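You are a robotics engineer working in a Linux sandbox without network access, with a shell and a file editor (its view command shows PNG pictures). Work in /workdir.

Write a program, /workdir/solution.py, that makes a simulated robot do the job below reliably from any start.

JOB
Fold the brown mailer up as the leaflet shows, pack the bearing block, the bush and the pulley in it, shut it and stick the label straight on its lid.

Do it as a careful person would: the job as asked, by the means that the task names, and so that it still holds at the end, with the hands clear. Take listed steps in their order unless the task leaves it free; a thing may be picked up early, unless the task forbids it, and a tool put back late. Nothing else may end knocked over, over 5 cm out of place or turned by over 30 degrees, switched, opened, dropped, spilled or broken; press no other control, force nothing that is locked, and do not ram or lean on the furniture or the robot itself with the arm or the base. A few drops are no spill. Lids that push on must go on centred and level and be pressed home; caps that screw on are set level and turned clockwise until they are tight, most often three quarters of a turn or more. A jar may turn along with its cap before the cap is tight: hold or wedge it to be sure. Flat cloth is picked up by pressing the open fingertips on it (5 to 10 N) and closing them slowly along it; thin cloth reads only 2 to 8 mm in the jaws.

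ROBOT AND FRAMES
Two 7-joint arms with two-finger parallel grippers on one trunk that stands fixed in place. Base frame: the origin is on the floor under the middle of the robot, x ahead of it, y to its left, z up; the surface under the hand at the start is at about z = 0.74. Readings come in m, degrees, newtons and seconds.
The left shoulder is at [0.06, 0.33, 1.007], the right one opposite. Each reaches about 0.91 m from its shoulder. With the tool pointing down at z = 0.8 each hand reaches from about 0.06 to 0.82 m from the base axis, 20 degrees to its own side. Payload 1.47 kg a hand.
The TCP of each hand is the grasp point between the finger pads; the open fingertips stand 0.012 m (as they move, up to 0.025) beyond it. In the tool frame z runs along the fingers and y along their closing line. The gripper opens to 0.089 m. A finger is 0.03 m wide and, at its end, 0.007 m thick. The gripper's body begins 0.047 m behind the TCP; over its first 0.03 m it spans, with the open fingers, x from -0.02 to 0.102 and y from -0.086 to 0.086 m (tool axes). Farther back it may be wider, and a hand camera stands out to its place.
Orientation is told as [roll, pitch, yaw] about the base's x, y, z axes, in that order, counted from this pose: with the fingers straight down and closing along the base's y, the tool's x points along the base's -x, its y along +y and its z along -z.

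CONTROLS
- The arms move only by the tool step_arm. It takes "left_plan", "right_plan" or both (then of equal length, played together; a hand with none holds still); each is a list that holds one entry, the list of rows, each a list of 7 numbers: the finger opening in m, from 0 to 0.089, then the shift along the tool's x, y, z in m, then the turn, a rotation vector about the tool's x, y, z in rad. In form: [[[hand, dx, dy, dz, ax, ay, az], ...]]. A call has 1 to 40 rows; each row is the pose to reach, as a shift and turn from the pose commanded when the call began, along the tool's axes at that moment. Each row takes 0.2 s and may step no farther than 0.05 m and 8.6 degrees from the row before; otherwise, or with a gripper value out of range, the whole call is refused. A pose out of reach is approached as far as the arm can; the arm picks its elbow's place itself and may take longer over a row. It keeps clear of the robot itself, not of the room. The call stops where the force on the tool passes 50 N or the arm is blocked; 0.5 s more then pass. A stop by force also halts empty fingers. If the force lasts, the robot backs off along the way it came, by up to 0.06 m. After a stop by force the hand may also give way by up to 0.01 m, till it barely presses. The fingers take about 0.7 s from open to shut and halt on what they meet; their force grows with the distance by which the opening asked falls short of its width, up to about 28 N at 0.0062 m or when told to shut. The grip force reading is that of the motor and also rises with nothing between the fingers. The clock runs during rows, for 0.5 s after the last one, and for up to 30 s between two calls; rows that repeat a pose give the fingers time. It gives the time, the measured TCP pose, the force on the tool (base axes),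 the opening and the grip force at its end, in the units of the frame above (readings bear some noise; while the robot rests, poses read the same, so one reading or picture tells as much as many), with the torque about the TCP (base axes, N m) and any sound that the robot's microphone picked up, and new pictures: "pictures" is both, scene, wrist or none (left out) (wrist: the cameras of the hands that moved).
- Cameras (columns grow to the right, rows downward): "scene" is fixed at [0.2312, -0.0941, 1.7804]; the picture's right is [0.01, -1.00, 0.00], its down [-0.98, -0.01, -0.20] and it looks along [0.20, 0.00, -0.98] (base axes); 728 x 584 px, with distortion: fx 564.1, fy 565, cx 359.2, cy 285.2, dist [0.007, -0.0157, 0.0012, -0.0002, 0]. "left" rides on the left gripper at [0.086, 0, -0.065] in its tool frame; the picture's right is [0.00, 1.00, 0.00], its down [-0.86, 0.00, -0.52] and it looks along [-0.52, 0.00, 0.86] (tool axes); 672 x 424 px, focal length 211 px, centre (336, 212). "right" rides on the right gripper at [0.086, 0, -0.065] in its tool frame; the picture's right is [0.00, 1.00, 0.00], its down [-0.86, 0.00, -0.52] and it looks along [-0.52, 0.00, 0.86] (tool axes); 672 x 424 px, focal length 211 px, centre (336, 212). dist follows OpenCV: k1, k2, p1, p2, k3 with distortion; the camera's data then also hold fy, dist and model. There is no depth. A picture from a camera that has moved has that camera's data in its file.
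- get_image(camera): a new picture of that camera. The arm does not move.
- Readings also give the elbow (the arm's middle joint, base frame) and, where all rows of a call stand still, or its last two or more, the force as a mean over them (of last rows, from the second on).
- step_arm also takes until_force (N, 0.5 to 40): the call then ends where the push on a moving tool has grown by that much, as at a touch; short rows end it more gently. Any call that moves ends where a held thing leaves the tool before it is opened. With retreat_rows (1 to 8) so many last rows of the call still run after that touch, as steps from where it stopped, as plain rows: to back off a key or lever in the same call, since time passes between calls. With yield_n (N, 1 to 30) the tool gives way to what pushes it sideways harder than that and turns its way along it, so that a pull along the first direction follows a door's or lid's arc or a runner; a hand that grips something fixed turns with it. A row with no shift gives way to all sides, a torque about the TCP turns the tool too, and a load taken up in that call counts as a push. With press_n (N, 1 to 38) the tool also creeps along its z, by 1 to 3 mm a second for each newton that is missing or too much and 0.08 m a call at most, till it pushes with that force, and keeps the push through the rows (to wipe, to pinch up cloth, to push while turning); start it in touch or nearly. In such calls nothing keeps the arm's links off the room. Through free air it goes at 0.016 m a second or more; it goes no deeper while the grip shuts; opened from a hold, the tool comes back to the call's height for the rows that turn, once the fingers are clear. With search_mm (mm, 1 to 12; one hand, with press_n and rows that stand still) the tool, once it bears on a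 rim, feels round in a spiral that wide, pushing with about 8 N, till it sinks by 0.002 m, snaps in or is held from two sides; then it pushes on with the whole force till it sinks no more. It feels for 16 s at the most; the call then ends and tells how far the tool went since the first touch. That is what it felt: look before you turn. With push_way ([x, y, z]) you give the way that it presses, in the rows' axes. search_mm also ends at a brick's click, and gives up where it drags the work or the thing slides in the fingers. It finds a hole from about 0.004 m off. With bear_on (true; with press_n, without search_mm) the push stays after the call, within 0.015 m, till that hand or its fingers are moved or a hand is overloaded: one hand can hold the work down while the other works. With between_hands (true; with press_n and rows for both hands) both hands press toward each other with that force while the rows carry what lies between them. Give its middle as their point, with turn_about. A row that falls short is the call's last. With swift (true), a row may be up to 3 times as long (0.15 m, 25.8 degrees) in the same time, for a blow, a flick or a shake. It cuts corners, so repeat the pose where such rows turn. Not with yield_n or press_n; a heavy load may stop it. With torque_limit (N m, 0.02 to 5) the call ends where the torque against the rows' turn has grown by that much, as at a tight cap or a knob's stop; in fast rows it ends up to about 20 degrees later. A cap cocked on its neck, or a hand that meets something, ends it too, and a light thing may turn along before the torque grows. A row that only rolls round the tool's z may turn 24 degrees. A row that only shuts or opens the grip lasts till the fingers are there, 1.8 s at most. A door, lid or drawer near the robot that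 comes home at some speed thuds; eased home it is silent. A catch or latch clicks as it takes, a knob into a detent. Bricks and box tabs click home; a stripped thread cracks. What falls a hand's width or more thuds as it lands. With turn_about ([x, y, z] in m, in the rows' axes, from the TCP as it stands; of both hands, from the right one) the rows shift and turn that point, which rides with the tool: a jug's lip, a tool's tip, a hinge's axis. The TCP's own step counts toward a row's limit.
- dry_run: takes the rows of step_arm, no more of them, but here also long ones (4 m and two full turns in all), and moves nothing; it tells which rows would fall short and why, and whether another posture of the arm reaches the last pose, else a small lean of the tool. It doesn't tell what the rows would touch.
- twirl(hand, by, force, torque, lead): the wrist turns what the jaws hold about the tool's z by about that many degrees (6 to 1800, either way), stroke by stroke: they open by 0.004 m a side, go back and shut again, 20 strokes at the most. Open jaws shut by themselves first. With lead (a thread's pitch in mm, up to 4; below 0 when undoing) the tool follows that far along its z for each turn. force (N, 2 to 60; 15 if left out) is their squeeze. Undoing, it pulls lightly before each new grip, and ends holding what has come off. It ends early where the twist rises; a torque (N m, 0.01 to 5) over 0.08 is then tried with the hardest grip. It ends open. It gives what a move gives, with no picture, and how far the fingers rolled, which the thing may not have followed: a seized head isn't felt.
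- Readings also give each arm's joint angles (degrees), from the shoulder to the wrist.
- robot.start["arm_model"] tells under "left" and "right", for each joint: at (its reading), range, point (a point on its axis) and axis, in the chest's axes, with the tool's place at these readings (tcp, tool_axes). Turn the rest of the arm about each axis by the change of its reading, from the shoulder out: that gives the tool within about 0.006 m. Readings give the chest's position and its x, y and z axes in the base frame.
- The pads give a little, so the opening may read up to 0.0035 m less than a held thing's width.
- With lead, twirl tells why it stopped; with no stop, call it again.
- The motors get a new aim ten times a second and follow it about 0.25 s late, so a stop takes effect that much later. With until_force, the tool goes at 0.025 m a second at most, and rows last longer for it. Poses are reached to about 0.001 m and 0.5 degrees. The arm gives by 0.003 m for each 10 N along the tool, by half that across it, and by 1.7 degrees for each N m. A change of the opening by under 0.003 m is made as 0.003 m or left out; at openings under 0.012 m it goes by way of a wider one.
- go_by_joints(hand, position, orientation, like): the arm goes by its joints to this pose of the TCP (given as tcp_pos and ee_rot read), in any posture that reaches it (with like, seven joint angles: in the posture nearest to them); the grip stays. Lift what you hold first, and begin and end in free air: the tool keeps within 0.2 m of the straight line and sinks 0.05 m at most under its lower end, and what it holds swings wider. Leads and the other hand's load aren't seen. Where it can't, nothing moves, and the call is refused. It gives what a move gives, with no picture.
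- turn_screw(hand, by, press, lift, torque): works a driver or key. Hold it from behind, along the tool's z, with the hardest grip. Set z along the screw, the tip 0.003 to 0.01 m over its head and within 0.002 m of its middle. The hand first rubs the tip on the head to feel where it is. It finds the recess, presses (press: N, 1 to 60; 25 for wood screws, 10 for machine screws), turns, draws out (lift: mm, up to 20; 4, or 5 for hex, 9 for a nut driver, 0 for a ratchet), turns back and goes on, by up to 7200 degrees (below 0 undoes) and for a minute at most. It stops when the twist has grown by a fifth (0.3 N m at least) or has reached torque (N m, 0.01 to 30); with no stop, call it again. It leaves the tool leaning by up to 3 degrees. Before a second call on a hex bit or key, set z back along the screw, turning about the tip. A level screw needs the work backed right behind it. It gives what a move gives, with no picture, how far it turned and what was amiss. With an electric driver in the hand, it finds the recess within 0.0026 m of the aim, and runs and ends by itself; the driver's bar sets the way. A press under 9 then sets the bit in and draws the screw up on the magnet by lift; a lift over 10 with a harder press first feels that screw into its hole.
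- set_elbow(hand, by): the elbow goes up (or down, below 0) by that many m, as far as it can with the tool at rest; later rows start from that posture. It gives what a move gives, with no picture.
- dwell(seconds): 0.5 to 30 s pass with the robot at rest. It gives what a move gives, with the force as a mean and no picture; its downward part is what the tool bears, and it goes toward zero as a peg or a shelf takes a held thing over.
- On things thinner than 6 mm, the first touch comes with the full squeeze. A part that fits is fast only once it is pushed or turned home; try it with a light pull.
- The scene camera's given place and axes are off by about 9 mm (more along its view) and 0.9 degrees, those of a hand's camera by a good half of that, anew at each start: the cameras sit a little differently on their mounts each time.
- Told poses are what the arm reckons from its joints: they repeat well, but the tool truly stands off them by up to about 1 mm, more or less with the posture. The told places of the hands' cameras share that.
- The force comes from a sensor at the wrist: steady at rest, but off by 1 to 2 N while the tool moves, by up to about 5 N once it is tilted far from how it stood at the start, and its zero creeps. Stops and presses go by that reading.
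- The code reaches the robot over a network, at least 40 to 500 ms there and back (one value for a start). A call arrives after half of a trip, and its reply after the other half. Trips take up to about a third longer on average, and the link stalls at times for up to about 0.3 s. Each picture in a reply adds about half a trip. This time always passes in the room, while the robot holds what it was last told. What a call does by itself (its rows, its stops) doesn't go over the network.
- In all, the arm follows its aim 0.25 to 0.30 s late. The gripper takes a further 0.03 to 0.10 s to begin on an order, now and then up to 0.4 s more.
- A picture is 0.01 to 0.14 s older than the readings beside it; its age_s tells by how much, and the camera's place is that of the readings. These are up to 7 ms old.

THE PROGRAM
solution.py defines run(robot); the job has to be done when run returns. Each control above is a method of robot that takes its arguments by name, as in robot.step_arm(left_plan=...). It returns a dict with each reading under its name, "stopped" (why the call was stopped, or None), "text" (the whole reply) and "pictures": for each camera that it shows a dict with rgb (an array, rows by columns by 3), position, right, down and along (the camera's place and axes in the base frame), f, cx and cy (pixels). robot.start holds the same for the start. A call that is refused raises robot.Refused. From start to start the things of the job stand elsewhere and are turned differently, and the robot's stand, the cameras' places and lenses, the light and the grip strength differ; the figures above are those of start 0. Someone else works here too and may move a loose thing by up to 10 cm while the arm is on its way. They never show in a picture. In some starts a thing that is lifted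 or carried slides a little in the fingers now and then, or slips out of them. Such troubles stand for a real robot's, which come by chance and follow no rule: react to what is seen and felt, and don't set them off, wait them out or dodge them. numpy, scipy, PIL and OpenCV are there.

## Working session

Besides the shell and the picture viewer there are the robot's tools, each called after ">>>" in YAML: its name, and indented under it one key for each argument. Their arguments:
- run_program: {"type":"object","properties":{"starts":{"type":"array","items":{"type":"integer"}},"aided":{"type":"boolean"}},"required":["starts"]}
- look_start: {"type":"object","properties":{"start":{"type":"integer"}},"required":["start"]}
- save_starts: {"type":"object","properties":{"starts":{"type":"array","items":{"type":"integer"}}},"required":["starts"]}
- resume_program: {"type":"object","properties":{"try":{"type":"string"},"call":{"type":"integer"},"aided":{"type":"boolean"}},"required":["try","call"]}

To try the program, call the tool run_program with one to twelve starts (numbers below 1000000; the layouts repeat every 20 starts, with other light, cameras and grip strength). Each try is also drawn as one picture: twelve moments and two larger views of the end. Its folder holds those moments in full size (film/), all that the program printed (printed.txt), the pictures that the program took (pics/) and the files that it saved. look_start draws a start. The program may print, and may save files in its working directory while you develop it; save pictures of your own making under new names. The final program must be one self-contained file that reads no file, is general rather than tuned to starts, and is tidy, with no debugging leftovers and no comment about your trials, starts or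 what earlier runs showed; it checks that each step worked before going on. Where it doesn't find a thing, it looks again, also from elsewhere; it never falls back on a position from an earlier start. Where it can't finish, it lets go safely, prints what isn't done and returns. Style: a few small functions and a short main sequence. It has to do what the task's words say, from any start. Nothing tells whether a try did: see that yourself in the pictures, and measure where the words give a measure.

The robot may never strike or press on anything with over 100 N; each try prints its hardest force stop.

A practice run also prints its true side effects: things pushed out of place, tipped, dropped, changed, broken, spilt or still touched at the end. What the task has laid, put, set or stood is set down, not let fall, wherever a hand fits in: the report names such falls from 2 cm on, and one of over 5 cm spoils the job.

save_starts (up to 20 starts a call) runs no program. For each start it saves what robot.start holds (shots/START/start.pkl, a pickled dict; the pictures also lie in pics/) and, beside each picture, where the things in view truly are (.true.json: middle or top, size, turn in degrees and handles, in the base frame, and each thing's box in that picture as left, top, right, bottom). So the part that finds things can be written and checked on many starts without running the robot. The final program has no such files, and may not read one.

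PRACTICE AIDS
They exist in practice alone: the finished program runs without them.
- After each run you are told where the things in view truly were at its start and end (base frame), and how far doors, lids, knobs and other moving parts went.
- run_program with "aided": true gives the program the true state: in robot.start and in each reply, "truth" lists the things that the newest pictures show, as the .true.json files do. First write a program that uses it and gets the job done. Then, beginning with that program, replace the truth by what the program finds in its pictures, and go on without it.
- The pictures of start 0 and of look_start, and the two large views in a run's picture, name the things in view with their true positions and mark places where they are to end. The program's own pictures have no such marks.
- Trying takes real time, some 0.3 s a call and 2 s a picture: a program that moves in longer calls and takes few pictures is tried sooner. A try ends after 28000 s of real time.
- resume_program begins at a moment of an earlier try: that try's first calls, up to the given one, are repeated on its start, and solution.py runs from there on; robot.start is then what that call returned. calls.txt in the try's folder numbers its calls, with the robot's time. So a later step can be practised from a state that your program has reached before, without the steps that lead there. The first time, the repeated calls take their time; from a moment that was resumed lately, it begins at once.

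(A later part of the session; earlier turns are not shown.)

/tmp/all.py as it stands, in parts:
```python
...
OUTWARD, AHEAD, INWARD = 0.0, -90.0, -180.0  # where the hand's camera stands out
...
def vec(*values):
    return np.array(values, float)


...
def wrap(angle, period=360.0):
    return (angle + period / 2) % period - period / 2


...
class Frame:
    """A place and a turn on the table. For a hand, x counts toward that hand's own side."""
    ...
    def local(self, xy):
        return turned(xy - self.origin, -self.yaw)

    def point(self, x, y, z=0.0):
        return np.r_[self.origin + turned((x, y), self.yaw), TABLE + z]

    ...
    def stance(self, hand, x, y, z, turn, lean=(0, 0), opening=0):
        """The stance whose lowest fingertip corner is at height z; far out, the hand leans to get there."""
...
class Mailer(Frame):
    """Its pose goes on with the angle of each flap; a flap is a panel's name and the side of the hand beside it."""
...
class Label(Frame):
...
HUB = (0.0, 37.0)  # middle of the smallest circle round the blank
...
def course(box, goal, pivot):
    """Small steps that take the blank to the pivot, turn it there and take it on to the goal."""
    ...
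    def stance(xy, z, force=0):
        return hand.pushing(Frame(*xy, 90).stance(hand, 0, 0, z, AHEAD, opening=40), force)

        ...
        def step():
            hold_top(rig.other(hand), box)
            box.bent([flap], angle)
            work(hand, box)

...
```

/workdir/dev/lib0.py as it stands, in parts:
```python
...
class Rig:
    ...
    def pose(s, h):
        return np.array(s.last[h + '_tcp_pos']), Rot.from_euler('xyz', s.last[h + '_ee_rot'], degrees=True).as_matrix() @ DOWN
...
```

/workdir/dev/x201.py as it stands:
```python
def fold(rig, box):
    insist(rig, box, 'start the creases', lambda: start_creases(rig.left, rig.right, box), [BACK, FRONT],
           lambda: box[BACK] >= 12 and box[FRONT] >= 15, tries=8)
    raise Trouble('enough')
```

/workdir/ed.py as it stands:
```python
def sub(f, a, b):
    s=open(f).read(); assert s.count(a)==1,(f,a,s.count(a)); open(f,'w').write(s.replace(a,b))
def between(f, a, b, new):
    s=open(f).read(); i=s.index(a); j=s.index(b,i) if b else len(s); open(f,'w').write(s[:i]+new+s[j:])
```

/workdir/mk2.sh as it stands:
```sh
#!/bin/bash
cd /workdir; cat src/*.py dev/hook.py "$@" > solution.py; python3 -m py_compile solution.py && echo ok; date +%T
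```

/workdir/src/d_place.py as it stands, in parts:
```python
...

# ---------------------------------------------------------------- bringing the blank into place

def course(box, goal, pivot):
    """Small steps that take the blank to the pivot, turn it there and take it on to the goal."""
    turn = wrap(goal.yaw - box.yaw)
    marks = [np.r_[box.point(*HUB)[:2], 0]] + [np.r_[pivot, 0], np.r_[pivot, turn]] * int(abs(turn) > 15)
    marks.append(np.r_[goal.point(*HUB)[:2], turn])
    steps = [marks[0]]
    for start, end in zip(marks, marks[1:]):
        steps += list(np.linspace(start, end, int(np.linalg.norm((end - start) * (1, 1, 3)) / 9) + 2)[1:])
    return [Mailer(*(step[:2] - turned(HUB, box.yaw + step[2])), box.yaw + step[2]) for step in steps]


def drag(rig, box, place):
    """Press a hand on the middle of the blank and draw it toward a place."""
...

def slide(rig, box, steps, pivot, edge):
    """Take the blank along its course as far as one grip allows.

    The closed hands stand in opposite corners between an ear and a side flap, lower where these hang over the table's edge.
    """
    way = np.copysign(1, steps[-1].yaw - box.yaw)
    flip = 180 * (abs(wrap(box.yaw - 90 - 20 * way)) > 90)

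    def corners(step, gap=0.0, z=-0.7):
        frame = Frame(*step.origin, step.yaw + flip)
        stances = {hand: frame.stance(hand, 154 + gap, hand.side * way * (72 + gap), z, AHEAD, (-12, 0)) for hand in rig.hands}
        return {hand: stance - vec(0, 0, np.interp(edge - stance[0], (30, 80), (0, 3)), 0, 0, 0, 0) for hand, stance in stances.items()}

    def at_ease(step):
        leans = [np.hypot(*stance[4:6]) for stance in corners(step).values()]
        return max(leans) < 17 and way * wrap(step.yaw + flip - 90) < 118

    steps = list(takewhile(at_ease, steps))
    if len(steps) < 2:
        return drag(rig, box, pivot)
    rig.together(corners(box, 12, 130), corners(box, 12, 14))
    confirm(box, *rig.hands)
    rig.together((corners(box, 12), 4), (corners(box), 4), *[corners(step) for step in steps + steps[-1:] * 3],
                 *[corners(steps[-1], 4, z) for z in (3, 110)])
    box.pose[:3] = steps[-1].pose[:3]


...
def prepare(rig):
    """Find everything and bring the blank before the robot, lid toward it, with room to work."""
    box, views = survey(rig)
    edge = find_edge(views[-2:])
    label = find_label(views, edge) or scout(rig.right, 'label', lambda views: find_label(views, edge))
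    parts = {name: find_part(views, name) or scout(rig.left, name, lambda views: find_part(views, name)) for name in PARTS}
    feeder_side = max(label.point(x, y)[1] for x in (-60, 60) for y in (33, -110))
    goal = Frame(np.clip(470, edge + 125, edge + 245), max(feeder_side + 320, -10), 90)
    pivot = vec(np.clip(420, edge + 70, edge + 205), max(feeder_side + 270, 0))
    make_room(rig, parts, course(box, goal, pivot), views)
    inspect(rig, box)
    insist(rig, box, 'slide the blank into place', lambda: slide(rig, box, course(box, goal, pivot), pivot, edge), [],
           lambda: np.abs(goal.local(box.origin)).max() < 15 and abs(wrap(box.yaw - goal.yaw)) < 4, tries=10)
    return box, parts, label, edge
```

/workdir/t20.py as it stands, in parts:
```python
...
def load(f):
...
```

```bash
cd /workdir && cat > t30.py <<'E'
import json,glob,numpy as np,pickle
exec(open('/tmp/all.py').read())
class H:
    def __init__(s,n): s.name=n; s.side=1 if n=='right' else -1; s.shoulder=vec(60,-330*s.side)
hands=[H('left'),H('right')]
def dist(label, xy):
    p=label.local(xy); 
    return np.hypot(max(abs(p[0])-60,0), max(p[1]-33,-108-p[1],0))
for st in range(20):
    T={}
    for f in glob.glob(f'shots/{st}/pics/*.true.json'):
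        t=json.load(open(f))
        for x in (t if isinstance(t,list) else t.get('things',t)): T[x['name']]=x
    m=T['brown mailer']; l=T.get('label')
    box=Mailer(*(1000*np.array(m['centre'][:2])), m['yaw'])
    label=Frame(*(1000*np.array(l['centre'][:2])), l['yaw']+180)
    for edge in (250,):
        feeder_side = max(label.point(x, y)[1] for x in (-60, 60) for y in (33, -110))
        goal = Frame(np.clip(470, edge + 125, edge + 245), max(feeder_side + 320, -10), 90)
        pivot = vec(np.clip(420, edge + 70, edge + 205), max(feeder_side + 270, 0))
        out=[]
        for k in range(6):
            if np.abs(goal.local(box.origin)).max() < 15 and abs(wrap(box.yaw - goal.yaw)) < 4: break
            steps=course(box,goal,pivot)
            way = np.copysign(1, steps[-1].yaw - box.yaw)
            flip = 180 * (abs(wrap(box.yaw - 90 - 20 * way)) > 90)
            def corners(step, gap=0.0, z=-0.7):
                frame = Frame(*step.origin, step.yaw + flip)
                return {hand: frame.stance(hand, 154 + gap, hand.side * way * (72 + gap), z, AHEAD, (-12, 0)) for hand in hands}
            def at_ease(step):
                leans = [np.hypot(*stance[4:6]) for stance in corners(step).values()]
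                return max(leans) < 17 and way * wrap(step.yaw + flip - 90) < 118
            steps=list(takewhile(at_ease,steps))
            if len(steps)<2:
                out.append('drag d=%d'%dist(label,box.point(*HUB)[:2]))
                box.pose[:2]+=0.8*(pivot-box.point(*HUB)[:2]); continue
            d0=min(dist(label,s[:2]) for s in corners(box,12).values())
            d=min(dist(label,s[:2]) for step in steps for s in corners(step).values())
            out.append('slide way %d d0=%d dmin=%d'%(way,d0,d))
            box.pose[:3]=steps[-1].pose[:3]
        print(st, 'fs %d'%feeder_side, out)
E
python3 t30.py; grep -h "edge" runs/*/log.txt 2>/dev/null | head -3; sed -n 150,300p src/c_see.py
```

```text
0 fs -371 ['drag d=327', 'slide way 1 d0=371 dmin=244']
1 fs -337 ['slide way 1 d0=294 dmin=229']
2 fs -220 ['drag d=198', 'slide way -1 d0=306 dmin=132']
3 fs -295 ['slide way -1 d0=60 dmin=69', 'slide way -1 d0=369 dmin=163']
4 fs -141 ['slide way -1 d0=151 dmin=168', 'slide way -1 d0=301 dmin=145']
5 fs -245 ['slide way 1 d0=144 dmin=149', 'slide way 1 d0=241 dmin=237']
6 fs -381 ['slide way -1 d0=249 dmin=266', 'slide way -1 d0=448 dmin=240']
7 fs -199 ['slide way 1 d0=166 dmin=89', 'slide way 1 d0=278 dmin=145']
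8 fs -398 ['slide way -1 d0=99 dmin=114', 'slide way -1 d0=430 dmin=244']
9 fs -157 ['slide way 1 d0=202 dmin=192', 'slide way 1 d0=241 dmin=134']
10 fs -371 ['slide way 1 d0=184 dmin=185', 'slide way 1 d0=364 dmin=208']
11 fs -301 ['slide way -1 d0=212 dmin=226', 'slide way -1 d0=342 dmin=148']
12 fs -281 ['slide way -1 d0=72 dmin=89', 'slide way -1 d0=342 dmin=131']
13 fs -124 ['slide way 1 d0=21 dmin=37']
14 fs -241 ['slide way -1 d0=238 dmin=239', 'slide way -1 d0=330 dmin=157']
15 fs -190 ['slide way -1 d0=235 dmin=245', 'slide way -1 d0=345 dmin=155']
16 fs -300 ['slide way -1 d0=319 dmin=146']
17 fs -252 ['slide way 1 d0=157 dmin=99', 'slide way 1 d0=260 dmin=177']
18 fs -280 ['slide way 1 d0=190 dmin=161', 'slide way 1 d0=267 dmin=176']
19 fs -309 ['drag d=256', 'slide way -1 d0=218 dmin=172']
6 LABEL edge 224 true [ 416. -360.  815.] [0.0, 0.47, 0.0, 0.53, 0.0, 0.0] err [-0.4 -1.7  0.1]
6 LABEL edge 224 true [ 448. -363.  815.] [0.0, 0.55, 0.0, 0.41, 0.24, 0.44] err [0.6 0.1 0. ]
6 LABEL edge 224 true [ 416. -360.  815.] [0.0, 0.47, 0.0, 0.45, 0.0, 0.0] err [-0.5 -1.3 -0.1]

EAR = [(95, 57.5), (145, 57.5), (145, 99), (121, 113.5), (95, 113.5)]
PANELS = {  # what each hangs on, where its crease lies, and its corners where x > 0
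    'base': (None, (0, 54), [(98.3, -54), (98.3, 54)]),
    'front wall': ('base', (0, -54), [(95, -54), (95, -117)]),
    'back wall': ('base', (0, 54), [(95, 54), (95, 117)]),
    'lid': ('back wall', (0, 117), [(87, 117), (87, 221.5)]),
    'tuck': ('lid', (0, 221.5), [(82, 221.5), (82, 259), (76, 273), (62, 279)]),
    'front ear': ('front wall', (95, 0), [(x, -y) for x, y in EAR]),
    'back ear': ('back wall', (95, 0), EAR),
    'outer wall': ('base', (98.3, 0), [(98.3, -55), (161.4, -55), (161.4, 55), (98.3, 55)]),
    'ridge': ('outer wall', (161.4, 0), [(161.4, -55), (168.3, -55), (168.3, 55), (161.4, 55)]),
    'inner wall': ('ridge', (168.3, 0), [(168.3, -51), (229.5, -48), (229.5, 48), (168.3, 51)]),
    'wing': ('lid', (87, 0), [(87, 120), (105, 125), (120, 138), (133, 155), (140, 172), (140, 197), (87, 215)]),
}
FLAPS = [(name, side) for name, panel in PANELS.items() for side in ((1, -1) if panel[1][0] else (0,))]
BASE, FRONT, BACK, LID, TUCK = FLAPS[:5]
ROLL = vec((0, 0, 0), (0, 0, 20), (20, 0, 20), (42, 5, 40), (50, 10, 65), (51, 36, 75), (90, 90, 90))  # stages of a side flap


def side_flaps(side):
    return [(name, side) for name in ('outer wall', 'ridge', 'inner wall')]


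def places(flaps):
    """Where the angles of these flaps stand in the mailer's pose."""
    return [3 + FLAPS.index(flap) for flap in flaps]


def slab(name, side):
    """The corners of a panel of the flat blank, counted from the middle of the card's thickness."""
    corners = vec(*PANELS[name][2])
    corners = corners * (-side, 1) if side else np.r_[corners, corners * (-1, 1)]
    return vec(*[(x, y, z) for x, y in np.resize(corners, (8, 2)) for z in (-1.5, 1.5)])


class Mailer(Frame):
    """Its pose goes on with the angle of each flap; a flap is a panel's name and the side of the hand beside it."""
    slabs = [slab(*flap) for flap in FLAPS]

    def __init__(self, x, y, yaw):
        super().__init__(x, y, yaw, *[0] * len(FLAPS))
        self.loose = set()  # the flaps that are bent but not locked

    def __getitem__(self, flap):
        return self.pose[3 + FLAPS.index(flap)]

    def solids(self):
        placed = {(None, 0): (rotation((0, 0, 1), self.yaw), self.point(0, 0, 1.5))}
        for (name, side), angle in zip(FLAPS, self.pose[3:]):
            parent, (x, y), _ = PANELS[name]
            axes, origin = placed.get((parent, side)) or placed[parent, 0]
            crease = vec(-side * x, y, 0)
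            fold = rotation((np.sign(y), side, 0), angle)
            placed[name, side] = axes @ fold, origin + axes @ (crease - fold @ crease)
        return vec(*[corners @ placed[flap][0].T + placed[flap][1] for flap, corners in zip(FLAPS, self.slabs)])

    def contrast(self, view):
        """What rises from inside the silhouette to outside, what shows inside and what outside."""
        return view.light, view.card | view.dark, view.bare

    def search(self, views, indices, choices):
        """Take the values for these numbers of the pose at which it best covers the card in the views."""
        gains = [np.where(view.card, 1, np.where(view.dark, -0.1, -1)).astype('f4') * view.clear for view in views]
        expected = self.pose[indices]

        def gain(values):
            self.pose[indices] = values
            solids = self.solids()
            covers = [view.cover(solids) for view in views]
            covered = sum(cv2.mean(image, cover)[0] * cv2.countNonZero(cover) for image, cover in zip(gains, covers))
            return covered - 2 * np.abs(values - expected).sum()

        gain(max(choices, key=gain))

    def seek(self, views, span, turn):
        """Search so far round its present place, and then in ever finer steps."""
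        for step in (48, 24, 12, 6, 3):
            shifts, turns = (step * np.arange(-count, count + 1) for count in (span // step, 4 * turn // step))
            self.search(views, [0, 1, 2], [self.pose[:3] + (x, y, a / 4) for x in shifts for y in shifts for a in turns])
            span, turn = step, step / 4

    def scan(self, views, flap):
        """Search for the angle of a flap. With a bent back crease, the blank may rock over onto its lid."""
        angles = range(0, 125, 4)
        if flap == BACK:
            self.search(views, places([BASE, BACK]), [vec(0, a) for a in angles] + [vec(-a, a) for a in angles[2:12]])
        elif flap[0] == 'outer wall':
            self.search(views, places(side_flaps(flap[1])), np.linspace(ROLL[:-1], ROLL[1:], 4).reshape(-1, 3))
        else:
            self.search(views, places([flap]), [vec(a) for a in angles])

    def locate(self, views, worked=(), turn=36):
        """Find it anew, with the angles of the flaps just worked on. Tells whether it is clearly seen."""
        before = self.pose.copy()
        for flap in worked:
            self.scan(views, flap)
        self.seek(views, 144, turn)
        for flap in worked:
            self.scan(views, flap)
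        seen = max(fit_edges(self, views, vec(10, 10, 4, *[6 * (flap in self.loose) for flap in FLAPS]))) > 0.25
        if not seen:
            self.pose[:] = before
        return seen

    def bent(self, flaps, angle):
        """Note the angle at which flaps should now stand."""
        self.loose.update(flaps)
        self.pose[places(flaps)] = angle

    def locked(self, flaps):
        self.bent(flaps, 90)
        self.loose.difference_update(flaps)


class Label(Frame):
    """The label, with y toward its foot. Its pose goes on with the height of its middle and its slope along x."""

    def solids(self):
        cos, sin = heading(self.pose[4])
        return vec([self.point(x * cos, y, self.pose[3] + x * sin) for x in (-45, 45) for y in (-33, 33)])

    def contrast(self, view):
        return -view.light, view.bare, view.card | view.dark

    def fits(self, views, play=(0, 0)):
        """Move it onto its edges in the views, with this play in height and slope. Tells whether it is there."""
        return max(fit_edges(self, views, vec(9, 9, 5, *play))) > 0.3


def find_label(views, edge):
    """The label on its feeder, known by the feeder's dark top behind it, or None."""
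    dark = (plan_of(views, 75, lambda view: view.dark) * (PLAN[..., 0] > edge + 20))[:, :380].astype('f4')
    found = []
    for yaw in range(40, 141, 4):
        x, y = turned(np.mgrid[-150:151:2, -150:151:2].transpose(1, 2, 0), -yaw).transpose(2, 0, 1)
        label, top = (abs(x) < 45) & (abs(y) < 33), (abs(x) < 60) & (abs(y + 54) < 54)
        around = (abs(x) < 75) & (abs(y + 40) < 85) & ~top & ~label
        pattern = sum(weight * area / area.sum() for weight, area in ((1, top & ~label), (-0.6, label), (-0.6, around)))
        _, likeness, _, (column, row) = cv2.minMaxLoc(cv2.matchTemplate(dark, pattern.astype('f4'), cv2.TM_CCORR))
        found.append((likeness, *PLAN[row + 75, column + 75], yaw))
    likeness, *pose = max(found)
    label = Label(*pose, 75.5, 0)
    return label if likeness > 0.5 and label.fits(views) else None
```

```bash
cd /workdir && python3 - <<'E'
from ed import *
f='src/d_place.py'
sub(f,'''def slide(rig, box, steps, pivot, edge):
    """Take the blank along its course as far as one grip allows.

    The closed hands stand in opposite corners between an ear and a side flap, lower where these hang over the table's edge.
    """
    way = np.copysign(1, steps[-1].yaw - box.yaw)
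''','''def slide(rig, box, goal, pivot, feeder, edge):
    """Take the blank along its course as far as one grip allows, or drag it where there is no room for that grip.

    The closed hands stand in opposite corners between an ear and a side flap, lower where these hang over the table's edge.
    """
    turn = wrap(goal.yaw - box.yaw)
    way = np.copysign(1, turn)
''')
sub(f,'''        leans = [np.hypot(*stance[4:6]) for stance in corners(step).values()]
        return max(leans) < 17 and way * wrap(step.yaw + flip - 90) < 118

    steps = list(takewhile(at_ease, steps))
    if len(steps) < 2:
        return drag(rig, box, pivot)
''','''        leans = [np.hypot(*stance[4:6]) for stance in corners(step).values()]
        room = min(-cv2.pointPolygonTest(feeder, tuple(stance[:2]), True) for stance in corners(step, 12).values())
        return max(leans) < 17 and room > 45 and way * wrap(step.yaw + flip - 90) < 118

    steps = list(takewhile(at_ease, course(box, goal, pivot)))
    if len(steps) < 2:
        return drag(rig, box, pivot if abs(turn) > SLIGHT else goal.point(*HUB)[:2])
''')
sub(f,'''int(abs(turn) > 15)''','''int(abs(turn) > SLIGHT)''')
sub(f,'''# ---------------------------------------------------------------- bringing the blank into place
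''','''# ---------------------------------------------------------------- bringing the blank into place

SLIGHT = 15.0  # a turn that is made on the way, without calling at the pivot

''')
sub(f,'''    feeder_side = max(label.point(x, y)[1] for x in (-60, 60) for y in (33, -110))
    goal = Frame(np.clip(470, edge + 125, edge + 245), max(feeder_side + 320, -10), 90)
    pivot = vec(np.clip(420, edge + 70, edge + 205), max(feeder_side + 270, 0))
''','''    feeder = np.array([label.point(x, y)[:2] for x, y in ((-60, 33), (60, 33), (60, -110), (-60, -110))], 'f4')
    goal = Frame(np.clip(470, edge + 125, edge + 245), max(feeder[:, 1].max() + 320, -10), 90)
    pivot = vec(np.clip(420, edge + 70, edge + 205), max(feeder[:, 1].max() + 270, 0))
''')
sub(f,'''slide(rig, box, course(box, goal, pivot), pivot, edge), [],''','''slide(rig, box, goal, pivot, feeder, edge), [],''')
E
./mk2.sh dev/x201.py; cat src/e_fold.py
```

```text
ok
21:15:57


# ---------------------------------------------------------------- standing the front and back walls and their ears

def hold(hand, box, x, y, turn, lean, opening, force, brace=(0, 0), worked=()):
    """Press the card down at a place, braced against the other hand's push."""
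    hand.go(*[box.stance(hand, x, y - aside, z, turn, lean, opening) for aside, z in ((25, 110), (0, 14))], rest=2)
    hand.tare()
    hand.go(box.stance(hand, x, y, 2.5, turn, lean, opening), step=6)
    hand.bear(box.direction(hand, *brace) + vec(0, 0, force), 4)
    confirm(box, hand.rig.other(hand), worked=worked, by=12)


def lever(hand, box, stance, outward, force, angle, follow=1.0, step=49):
    """Lift a flap by the friction of the fingertips on its edge; stance(lift, out, up) follows that edge."""
    def push(lift):
        return force * (heading(lift)[0] * box.direction(hand, *outward) + vec(0, 0, heading(lift)[1]))

    hand.go(stance(0, 7, 90), stance(0, 7, 10), rest=2)
    hand.tare()
    hand.go((stance(0, 7, 0), 6), (stance(0, 0, 0), 2.5))
    hand.bear(push(0) + vec(0, 0, 1.8), 0.12 * force + 0.4)
    offset = hand.stance[:3] - stance(0, 0, 0)[:3] + hand.give(push(0))
    hand.go(*[stance(lift, 0, 0) + np.r_[offset - hand.give(push(follow * lift)), 0, 0, 0, 0]
              for lift in (2, 5.5, *np.linspace(0, angle, int(angle / 10.5) + 2)[1:])], step=step)
    hand.go(stance(angle, 4, 4), stance(angle, 18, 10))


def pry(hand, box, crease, force, angle):
    """Lift the front edge of the blank about a crease, so that the crease keeps a first bend."""
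    def stance(lift, out, up):
        reach, z = (117 + crease) * heading(lift)
        return box.stance(hand, 32, crease - reach - 7 - out, z + up - 1.8, OUTWARD)

    hand.go(box.stance(hand, 120, -130, 130, OUTWARD))
    lever(hand, box, stance, (0, -1), force, angle)
    hand.go(box.stance(hand, 150, -110, 190, OUTWARD), hover(hand, box), rest=2)


def swing(length, angle):
    """Fingertip place (outward from the crease, height) that holds a wall at an angle."""
    cos, sin = heading(angle)
    if angle <= 90:
        return length * cos + 1.5 * sin + 13, max(2.0, length * sin - np.interp(angle, (45, 80), (30, 15)))
    proud = 1.5 + max(0.0, 6 * sin + 9 * cos)
    return (length - 15) * cos + proud * sin + 7, 1.5 + (length - 15) * sin - proud * cos


def sweep(hand, box, way, start, touch):
    """Swing the front (way -1) or back wall (way 1) as far over as it goes, and hold it there till the crease has set.

    touch(angle) tells at which x and how far from the crease the fingertips push.
    """
    def stance(angle, out=0.0, up=0.0):
        x, length = touch(angle)
        reach, z = swing(length, angle)
        return box.stance(hand, x, way * (54 + reach + out), z + up, OUTWARD, (12, 0))

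    def arc(first, last):
        return [stance(angle) for angle in np.linspace(first, last, int(abs(last - first) / 9) + 2)]

    hand.go(box.stance(hand, 210, way * (54 + swing(touch(start)[1], start)[0]), 150, OUTWARD),
            stance(start, 15, 70), stance(start, 15, 12), (stance(start, 8), 10), *arc(start, 126), *arc(126, 140), (stance(153), 5), step=30)
    hand.rig.order(hand.rig.robot.dwell, seconds=20)
    hand.go(*arc(144, 72), stance(72, 15), stance(72, 15, 40), box.stance(hand, 220, way * 90, 170, OUTWARD), step=35)


def fold_ear(hand, box, way):
    """Swing the ear of the front (way -1) or back wall (way 1) right round to that wall, on the hand's own side."""
    def stance(x, y, z=9):
        return box.stance(hand, x, way * y, z, AHEAD, (50, 0))

    hand.go(stance(190, 82, 90), stance(160, 82, 20), (stance(134, 82), 20),
            *[(stance(x, y), 15) for x, y in ((132, 62), (125, 46), (113, 33), (98, 23), (80, 20), (66, 25), (62, 31))], rest=2)
    hand.go(stance(66, 24), stance(90, 20), stance(120, 20, 30), stance(170, 20, 90), step=25)


def start_creases(worker, holder, box):
    if box[BACK] < 8:
        hold(holder, box, -15, 90, OUTWARD, (8, 6), 16, 28, (0, 3))
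        pry(worker, box, 54, 8, 72)
        box.bent([BACK], 20)
        holder.back_off()
    hold(holder, box, -28, 30, OUTWARD, (8, 5), 10, 28, (0, 7), [BACK])
    if box[BACK] < 8:
        raise Trouble('the back wall kept no bend')
    if box[FRONT] < 15:
        pry(worker, box, -54, 14, 68)
        box.bent([FRONT], 30)


def stand_walls(rig, box):
    def stand(hand, flap, way, touch):
        def work():
            hold(rig.other(hand), box, 187, 0, OUTWARD, (8, 0), 66, 28, worked=[flap])
            sweep(hand, box, way, max(box[flap] - 10, 14), touch)
            box.bent([flap], 82)

        insist(rig, box, f'stand the {flap[0]}', work, [flap], lambda: box[flap] >= 72)

    insist(rig, box, 'start the creases', lambda: start_creases(rig.left, rig.right, box), [BACK, FRONT],
           lambda: box[BACK] >= 12 and box[FRONT] >= 15, tries=8)
    farther = rig.right if box.origin[1] > 30 else rig.left
    stand(farther, BACK, 1, lambda angle: [np.interp(angle, (126, 140), ends) for ends in ((110, 55), (158, 63))])
    stand(rig.left, FRONT, -1, lambda angle: (-60, 63))


def fold_ears(rig, box, hand):
    ears = {1: ('back ear', hand.side), -1: ('front ear', hand.side)}

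    def work():
        hold(rig.other(hand), box, 35, -6, AHEAD, (8, 0), 20, 30)
        for way, ear in ears.items():
            fold_ear(hand, box, way)
            box.bent([ear], 88)

    insist(rig, box, 'fold the ears in', work, ears.values(), lambda: min(box[ear] for ear in ears.values()) >= 60)


# ---------------------------------------------------------------- rolling the side walls in

def lift_flap(hand, box):
    """Bend the end of the side flap up, so that a finger fits under it."""
    def stance(lift, out, up):
        reach, z = 64.3 * heading(lift)
        return box.padded(hand, 166 + reach + out, z + up + 0.6, 24, 10, 1)

    hand.go(box.stance(hand, 240, 0, 120, AHEAD, opening=24))
    lever(hand, box, stance, (1, 0), 8, 54, 0.6, 12)
    hand.go(stance(0, 30, 60))


def roll_side(hand, box):
    """Raise the side flap from below, roll its end over the ears and take it between the fingers."""
    def outer(x, z, opening=36, lean=20):
        return box.padded(hand, x, z, opening, lean, 1)

    def rising(angle, radius=109):
        return outer(*(vec(98.3, 1.5) + radius * heading(angle)))

    def over(angle, opening, lean):
        return outer(*(vec(96.5, 71.3) + 47 * heading(angle)), opening, lean)

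    def inner(x, z, opening, lean=0):
        return box.padded(hand, x, z, opening, lean, -1)

    hand.go(outer(240, 70), outer(236, 6), rest=1)
    hand.go((rising(2, 125), 5), *[(rising(angle, radius), 10) for angle, radius in ((10, 121), (20, 117), (30, 113), (45, 109))],
            *[(rising(angle), 14) for angle in (55, 65, 75, 85, 95, 108)], rest=2)
    hand.go(over(150, 36, 25), over(175, 36, 30), over(175, 0, 30), outer(52, 76, 0, 0), inner(51, 77, 58, -3), step=10, rest=3)
    hand.go(inner(50, 55, 58), inner(60, 37, 42.5), step=10, rest=2)


def raise_side(hand, box):
    """Push a half-rolled side flap upright again and take it between the fingers."""
    def outer(angle, opening=75, lean=45, radius=45):
        return box.padded(hand, *(vec(101, 1.5) + radius * heading(angle)), opening, lean, 1)

    hand.go(outer(45, radius=170), outer(14, radius=125), outer(18, radius=95), rest=1)
    hand.go(*[outer(angle) for angle in (40, 55, 70, 80, 90)], outer(90, 58, 25), outer(90, 51, 0),
            box.padded(hand, 102.5, 37, 42.5, 0, 1), step=10, rest=2)


def draw_walls(hand, box):
    """Pull the front and back walls upright, so that their ears fit under a side wall's top.

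    The fingers press on the tips of the ears on the hand's own side, and close as these go down.
    """
    def stance(z, opening, lean, force=0):
        return hand.pushing(box.centred(hand, 98, 1, z, OUTWARD, (0, lean), opening), force)

    hand.go(stance(130, 46, -10), stance(90, 46, -8), rest=2)
    confirm(box, hand.rig.other(hand))
    hand.go(stance(90, 46, -8), stance(70, 46, -3), rest=2)
    hand.tare()
    for way in ((61, 46, -3, 3), (59, 39, -4, 6), (57, 32, -5, 9), (55, 25, -6, 12), (52, 18, -7, 17)):
        hand.go(stance(*way), rest=2)
    if hand.force()[2] < 8:
        raise Trouble('the fingers lost the ears')
    hand.back_off()
    hand.go(box.stance(hand, 110, -20, 120, AHEAD, opening=20))


def astride(hand, box, inner, outer, z, force=0, y=26):
    """The stance with a finger on either side of a side wall, leaning away from the lid."""
    return hand.pushing(box.stance(hand, (inner + outer) / 2, y, z, AHEAD, (0, -32), outer - inner), force)


def squeeze(hand, box, *ways, step=6):
    hand.go(*[astride(hand, box, *way) for way in ways], step=step, rest=2)


def flatten_side(hand, box):
    """Press the top of the side wall down over the ears."""
    squeeze(hand, box, (64, 101, 30, 0, 16), (70, 101, 19), (78, 101, 18))
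    squeeze(hand, box, (78, 101, 13, 15), (68, 105, 10, 20), (66, 105, 9, 22))
    squeeze(hand, box, (67, 103, 14), (72, 101, 18))


def seat_side(hand, box):
    """Press the inner wall home until its tabs click. They meet their slots only within a millimetre, so several gaps are tried."""
    for gap in (9, 10, 8, 9.5, 11, 7):
        pinch = 95 - gap / 2, 95 + gap / 2
        squeeze(hand, box, (84, 104, 19))
        squeeze(hand, box, (*pinch, 16))
        squeeze(hand, box, (*pinch, 12, 8), (*pinch, 10, 22), step=1.5)
        if hand.force()[2] < 12:
            raise Trouble('the side wall is not between the fingers')
        if hand.rig.clicks < 2:
            squeeze(hand, box, (88, 102, 10, 20), (88, 102, 12, 8), (*pinch, 10, 24), step=1.5)
        if hand.rig.clicks >= 2:
            return squeeze(hand, box, (88, 102, 9, 24))
    raise Trouble('the tabs did not click')


def hold_wall(hand, box):
    """Hold the mailer down by its finished side wall."""
    hand.go(box.stance(hand, 150, -10, 130, AHEAD, opening=45),
            *[astride(hand, box, *way) for way in ((70, 115, 90), (78, 108, 24), (92, 98.5, 20))], rest=1)
    hand.go(astride(hand, box, 92, 98.5, 8, 12), step=6, rest=2)
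    confirm(box, hand.rig.other(hand))


def close_side(rig, box, hand, first):
    holder = rig.other(hand)
    flaps, ears = side_flaps(hand.side), [('front ear', hand.side), ('back ear', hand.side)]

    def work():
        if first:
            draw_walls(holder, box)
            hold(holder, box, 35, -6, AHEAD, (8, 0), 20, 30)
        else:
            hold_wall(holder, box)
        outer, ridge, inner = box.pose[places(flaps)]
        if outer > 15:
            raise_side(hand, box)
        else:
            if outer + ridge + inner < 25:
                lift_flap(hand, box)
            box.bent(flaps, 50)
            roll_side(hand, box)
        try:
            flatten_side(hand, box)
            seat_side(hand, box)
        finally:  # a wall that is not locked would spring open and wedge between the fingers
            hand.go(np.r_[hand.measured()[:6], 40] + vec(0, 0, 8, 0, 0, 0, 0), hand.shifted(z=TABLE + 45 - hand.stance[2], opening=89), step=8)
        box.bent(flaps + ears + [FRONT, BACK], 90)

    rig.clicks = 0
    insist(rig, box, 'lock a side wall', work, flaps[:1] + [FRONT, BACK] * first, lambda: rig.clicks >= 2 and box[flaps[0]] > 80)
    box.locked(flaps + ears + [FRONT, BACK] * (not first))


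def fold(rig, box):
    stand_walls(rig, box)
    for hand in rig.hands:
        fold_ears(rig, box, hand)
    close_side(rig, box, rig.left, first=True)
    close_side(rig, box, rig.right, first=False)
```

>>> run_program:
  starts: [53,33,13]
  aided: true

```text
start 53: the program ran to its end; ended at 171 s after 92 calls; force stops 0; side effects: none; picture: runs/134_start53/film.png
truly, at the start (base frame, m): brown mailer middle [0.539, 0.003, 0.741], turned 87.0 degrees; bearing block middle [0.393, 0.309, 0.748], turned 70.0 degrees; brown mailer inside top [0.535, 0.003, 0.743], turned 87.0 degrees; bush middle [0.334, 0.391, 0.748], turned 81.0 degrees; pulley middle [0.44, 0.409, 0.748], turned 122.0 degrees; label middle [0.331, -0.193, 0.815], turned -116.0 degrees; brown mailer left outer wall middle [0.533, -0.127, 0.741], turned to -0.0 degrees (shut 90.0, open 0.0); brown mailer left back ear middle [0.449, -0.112, 0.741], turned to 0.0 degrees (shut 90.0, open 0.0); brown mailer left wall top middle [0.531, -0.162, 0.741], turned to 0.0 degrees (shut 90.0, open 0.0); brown mailer left inner wall middle [0.53, -0.196, 0.741], turned to 0.0 degrees (shut 90.0, open 0.0); brown mailer left front ear middle [0.617, -0.12, 0.741], turned to -0.0 degrees (shut 90.0, open 0.0); brown mailer back wall middle [0.453, 0.007, 0.741], turned to -0.0 degrees (shut 90.0, open 0.0); label feeder middle [0.376, -0.215, 0.777], turned -116.0 degrees; brown mailer front wall middle [0.624, -0.001, 0.741], turned to 0.0 degrees (shut 90.0, open 0.0); brown mailer left lid wing middle [0.364, -0.099, 0.741], turned to 0.0 degrees (shut 90.0, open 0.0); brown mailer lid middle [0.369, 0.011, 0.741], turned to -0.0 degrees (shut 90.0, open 0.0)
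truly, at the end (base frame, m): brown mailer middle [0.467, 0.193, 0.765], turned 91.0 degrees; bearing block middle [0.393, 0.54, 0.748], turned 0.0 degrees; brown mailer inside top [0.462, 0.193, 0.765], turned 91.0 degrees; bush middle [0.499, 0.54, 0.748], turned 80.0 degrees; pulley middle [0.613, 0.54, 0.748], turned 123.0 degrees; label middle [0.331, -0.193, 0.815], turned -116.0 degrees; brown mailer right front ear middle [0.53, 0.312, 0.814], turned to 0.0 degrees (shut 90.0, open 0.0); brown mailer right wall top middle [0.465, 0.357, 0.765], turned to 0.0 degrees (shut 90.0, open 0.0); brown mailer left front ear middle [0.533, 0.075, 0.814], turned to 0.2 degrees (shut 90.0, open 0.0); brown mailer right outer wall middle [0.465, 0.323, 0.765], turned to 0.3 degrees (shut 90.0, open 0.0); brown mailer left inner wall middle [0.469, -0.007, 0.765], turned to 0.0 degrees (shut 90.0, open 0.0); brown mailer right inner wall middle [0.464, 0.392, 0.766], turned to 0.0 degrees (shut 90.0, open 0.0); brown mailer left wall top middle [0.468, 0.028, 0.765], turned to -0.0 degrees (shut 90.0, open 0.0); brown mailer front wall middle [0.532, 0.193, 0.815], turned to 32.2 degrees (shut 90.0, open 0.0); brown mailer left outer wall middle [0.468, 0.063, 0.765], turned to 0.2 degrees (shut 90.0, open 0.0); brown mailer right back ear middle [0.387, 0.311, 0.742], turned to 0.2 degrees (shut 90.0, open 0.0)
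truly, parts that move: brown mailer left outer wall turns from 90 (shut) to 0 (open) degrees: -0 at the start, -0 to 0.5 on the way, 0.2 at the end; brown mailer left back ear turns from 90 (shut) to 0 (open) degrees: 0 at the start, 0 to 0.6 on the way, 0.1 at the end; brown mailer left wall top turns from 90 (shut) to 0 (open) degrees: 0 at the start, -0.1 to 0 on the way, -0 at the end; brown mailer left inner wall turns from 90 (shut) to 0 (open) degrees: 0 at the start, 0 to 0 on the way, 0 at the end; brown mailer left front ear turns from 90 (shut) to 0 (open) degrees: -0 at the start, -0 to 0.2 on the way, 0.2 at the end; brown mailer back wall turns from 90 (shut) to 0 (open) degrees: -0 at the start, -0 to 70.7 on the way, 25 at the end; brown mailer front wall turns from 90 (shut) to 0 (open) degrees: 0 at the start, 0 to 69 on the way, 32.2 at the end; brown mailer left lid wing turns from 90 (shut) to 0 (open) degrees: 0 at the start, 0 to 0.5 on the way, 0.4 at the end
survey err [-0.7 -0.1] 0.1 [0.82, 0.74, 0.76, 0.81, 0.81, 0.75] [ 2.2  5.4  4.7  0.1 -0.6 -0.1] [-0.5  1.8  1.9  0.3  0.   0.4]
88 t=164 LOOK inspect<fold [0.53, 0.49] BAD at [467.  193.   90.6] tilt 25 err [ 0.8 -4.4 -0.1] fw=28/32 bw=28/1
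Gave up: enough. Not done: fold the mailer, pack the parts, shut the lid, stick the label on.
steps intplac@42 thecrea@57 end@92
label [-384.5  140.1] yaw -27 [0.815, 0.816]

start 33: the program ran to its end; ended at 153 s after 94 calls; force stops 0; side effects: none; picture: runs/134_start33/film.png
truly, at the start (base frame, m): brown mailer middle [0.539, 0.003, 0.741], turned 87.0 degrees; bearing block middle [0.393, 0.309, 0.748], turned 70.0 degrees; brown mailer inside top [0.535, 0.003, 0.743], turned 87.0 degrees; bush middle [0.334, 0.391, 0.748], turned 81.0 degrees; pulley middle [0.44, 0.409, 0.748], turned 122.0 degrees; label middle [0.331, -0.193, 0.815], turned -116.0 degrees; brown mailer lid middle [0.369, 0.011, 0.741], turned to -0.0 degrees (shut 90.0, open 0.0); brown mailer left lid wing middle [0.364, -0.099, 0.741], turned to 0.0 degrees (shut 90.0, open 0.0); brown mailer back wall middle [0.453, 0.007, 0.741], turned to -0.0 degrees (shut 90.0, open 0.0); brown mailer right lid wing middle [0.374, 0.121, 0.741], turned to 0.0 degrees (shut 90.0, open 0.0); brown mailer left back ear middle [0.449, -0.112, 0.741], turned to 0.0 degrees (shut 90.0, open 0.0); label feeder middle [0.376, -0.215, 0.777], turned -116.0 degrees; brown mailer tuck flap middle [0.289, 0.014, 0.741], turned to -0.0 degrees (shut 90.0, open 0.0); brown mailer right back ear middle [0.46, 0.125, 0.741], turned to 0.0 degrees (shut 90.0, open 0.0); brown mailer right inner wall middle [0.548, 0.202, 0.741], turned to 0.0 degrees (shut 90.0, open 0.0); brown mailer right wall top middle [0.546, 0.168, 0.741], turned to 0.0 degrees (shut 90.0, open 0.0)
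truly, at the end (base frame, m): brown mailer middle [0.467, 0.193, 0.765], turned 91.0 degrees; bearing block middle [0.394, 0.54, 0.748], turned 0.0 degrees; brown mailer inside top [0.463, 0.193, 0.765], turned 91.0 degrees; bush middle [0.5, 0.539, 0.748], turned 80.0 degrees; pulley middle [0.613, 0.54, 0.748], turned 123.0 degrees; label middle [0.331, -0.193, 0.815], turned -116.0 degrees; brown mailer right front ear middle [0.531, 0.313, 0.813], turned to 0.0 degrees (shut 90.0, open 0.0); brown mailer right wall top middle [0.465, 0.358, 0.765], turned to 0.1 degrees (shut 90.0, open 0.0); brown mailer right outer wall middle [0.466, 0.323, 0.765], turned to 0.4 degrees (shut 90.0, open 0.0); brown mailer left front ear middle [0.534, 0.075, 0.813], turned to 0.2 degrees (shut 90.0, open 0.0); brown mailer right inner wall middle [0.465, 0.392, 0.766], turned to 0.0 degrees (shut 90.0, open 0.0); brown mailer left inner wall middle [0.469, -0.006, 0.766], turned to -0.0 degrees (shut 90.0, open 0.0); brown mailer left wall top middle [0.469, 0.028, 0.765], turned to -0.1 degrees (shut 90.0, open 0.0); brown mailer front wall middle [0.533, 0.194, 0.814], turned to 32.1 degrees (shut 90.0, open 0.0); brown mailer left outer wall middle [0.469, 0.063, 0.765], turned to 0.4 degrees (shut 90.0, open 0.0); brown mailer right back ear middle [0.387, 0.311, 0.742], turned to 0.2 degrees (shut 90.0, open 0.0)
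truly, parts that move: brown mailer lid turns from 90 (shut) to 0 (open) degrees: -0 at the start, -0.2 to 0.4 on the way, -0.2 at the end; brown mailer left lid wing turns from 90 (shut) to 0 (open) degrees: 0 at the start, 0 to 0.5 on the way, 0.5 at the end; brown mailer back wall turns from 90 (shut) to 0 (open) degrees: -0 at the start, -0 to 70.4 on the way, 25.2 at the end; brown mailer right lid wing turns from 90 (shut) to 0 (open) degrees: 0 at the start, 0 to 0.4 on the way, 0.4 at the end; brown mailer left back ear turns from 90 (shut) to 0 (open) degrees: 0 at the start, 0 to 0.6 on the way, 0.3 at the end; brown mailer tuck flap turns from 90 (shut) to 0 (open) degrees: -0 at the start, -0 to -0 on the way, -0 at the end; brown mailer right back ear turns from 90 (shut) to 0 (open) degrees: 0 at the start, 0 to 0.2 on the way, 0.2 at the end; brown mailer right inner wall turns from 90 (shut) to 0 (open) degrees: 0 at the start, 0 to 0 on the way, 0 at the end
survey err [-1.7 -0.6] -0.0 [0.77, 0.73, 0.79, 0.82, 0.81, 0.81] [  1.9   0.5 -13.6   0.1   0.    0.9] [ 2.5  4.7 -4.5 -0.3  0.2  0.3]
90 t=148 LOOK inspect<fold [0.56, 0.53] BAD at [467.  193.   90.6] tilt 25 err [ 0.9 -4.  -0.1] fw=26/32 bw=28/1
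Gave up: enough. Not done: fold the mailer, pack the parts, shut the lid, stick the label on.
steps intplac@43 thecrea@59 end@94
label [-384.5  140.1] yaw -27 [0.815, 0.816]

start 13: the program ran to its end; ended at 172 s after 94 calls; force stops 0; side effects: none; picture: runs/134_start13/film.png
truly, at the start (base frame, m): brown mailer middle [0.539, 0.003, 0.741], turned 87.0 degrees; bearing block middle [0.393, 0.309, 0.748], turned 70.0 degrees; brown mailer inside top [0.535, 0.003, 0.743], turned 87.0 degrees; bush middle [0.334, 0.391, 0.748], turned 81.0 degrees; pulley middle [0.44, 0.409, 0.748], turned 122.0 degrees; label middle [0.331, -0.193, 0.815], turned -116.0 degrees; brown mailer back wall middle [0.453, 0.007, 0.741], turned to -0.0 degrees (shut 90.0, open 0.0); brown mailer right inner wall middle [0.548, 0.202, 0.741], turned to 0.0 degrees (shut 90.0, open 0.0); brown mailer lid middle [0.369, 0.01, 0.741], turned to -0.0 degrees (shut 90.0, open 0.0); brown mailer right wall top middle [0.546, 0.167, 0.741], turned to 0.0 degrees (shut 90.0, open 0.0); brown mailer left back ear middle [0.449, -0.112, 0.741], turned to 0.0 degrees (shut 90.0, open 0.0); brown mailer right back ear middle [0.46, 0.125, 0.741], turned to 0.0 degrees (shut 90.0, open 0.0); brown mailer left lid wing middle [0.364, -0.1, 0.741], turned to 0.0 degrees (shut 90.0, open 0.0); brown mailer right lid wing middle [0.374, 0.121, 0.741], turned to 0.0 degrees (shut 90.0, open 0.0); brown mailer left outer wall middle [0.533, -0.127, 0.741], turned to -0.0 degrees (shut 90.0, open 0.0); brown mailer right outer wall middle [0.545, 0.132, 0.741], turned to -0.0 degrees (shut 90.0, open 0.0)
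truly, at the end (base frame, m): brown mailer middle [0.474, 0.193, 0.742], turned 91.0 degrees; bearing block middle [0.392, 0.541, 0.748], turned 0.0 degrees; brown mailer inside top [0.47, 0.193, 0.743], turned 91.0 degrees; bush middle [0.499, 0.541, 0.748], turned 81.0 degrees; pulley middle [0.614, 0.54, 0.748], turned 122.0 degrees; label middle [0.331, -0.193, 0.815], turned -116.0 degrees; brown mailer right front ear middle [0.552, 0.312, 0.758], turned to 0.0 degrees (shut 90.0, open 0.0); brown mailer right wall top middle [0.472, 0.358, 0.742], turned to 0.0 degrees (shut 90.0, open 0.0); brown mailer right outer wall middle [0.472, 0.323, 0.742], turned to 0.5 degrees (shut 90.0, open 0.0); brown mailer right inner wall middle [0.472, 0.392, 0.742], turned to 0.0 degrees (shut 90.0, open 0.0); brown mailer left inner wall middle [0.475, -0.006, 0.742], turned to -0.0 degrees (shut 90.0, open 0.0); brown mailer left wall top middle [0.475, 0.028, 0.742], turned to -0.0 degrees (shut 90.0, open 0.0); brown mailer right back ear middle [0.391, 0.311, 0.754], turned to 0.6 degrees (shut 90.0, open 0.0); brown mailer left front ear middle [0.554, 0.075, 0.758], turned to 0.2 degrees (shut 90.0, open 0.0); brown mailer left outer wall middle [0.475, 0.063, 0.742], turned to 0.5 degrees (shut 90.0, open 0.0); brown mailer right lid wing middle [0.313, 0.301, 0.788], turned to 0.5 degrees (shut 90.0, open 0.0)
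truly, parts that move: brown mailer back wall turns from 90 (shut) to 0 (open) degrees: -0 at the start, -0 to 69.6 on the way, 24 at the end; brown mailer right inner wall turns from 90 (shut) to 0 (open) degrees: 0 at the start, 0 to 0 on the way, 0 at the end; brown mailer lid turns from 90 (shut) to 0 (open) degrees: -0 at the start, -0.1 to 0.4 on the way, -0.1 at the end; brown mailer right wall top turns from 90 (shut) to 0 (open) degrees: 0 at the start, 0 to 0 on the way, 0 at the end; brown mailer left back ear turns from 90 (shut) to 0 (open) degrees: 0 at the start, -2 to 0.7 on the way, 0.1 at the end; brown mailer right back ear turns from 90 (shut) to 0 (open) degrees: 0 at the start, 0 to 0.6 on the way, 0.6 at the end; brown mailer left lid wing turns from 90 (shut) to 0 (open) degrees: 0 at the start, 0 to 0.5 on the way, 0.4 at the end; brown mailer right lid wing turns from 90 (shut) to 0 (open) degrees: 0 at the start, 0 to 0.5 on the way, 0.5 at the end
survey err [-1.2 -0.9] 0.2 [0.83, 0.86, 0.81, 0.8, 0.81, 0.78] [ 0.4  2.1 -8.2 -0.  -0.4  0.6] [ 0.2  2.4 -7.   0.2  0.2 -0.1]
Gave up: enough. Not done: fold the mailer, pack the parts, shut the lid, stick the label on.
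steps intplac@43 thecrea@58 end@94
label [-384.6  146.9] yaw -27 [0.815, 0.816]
```

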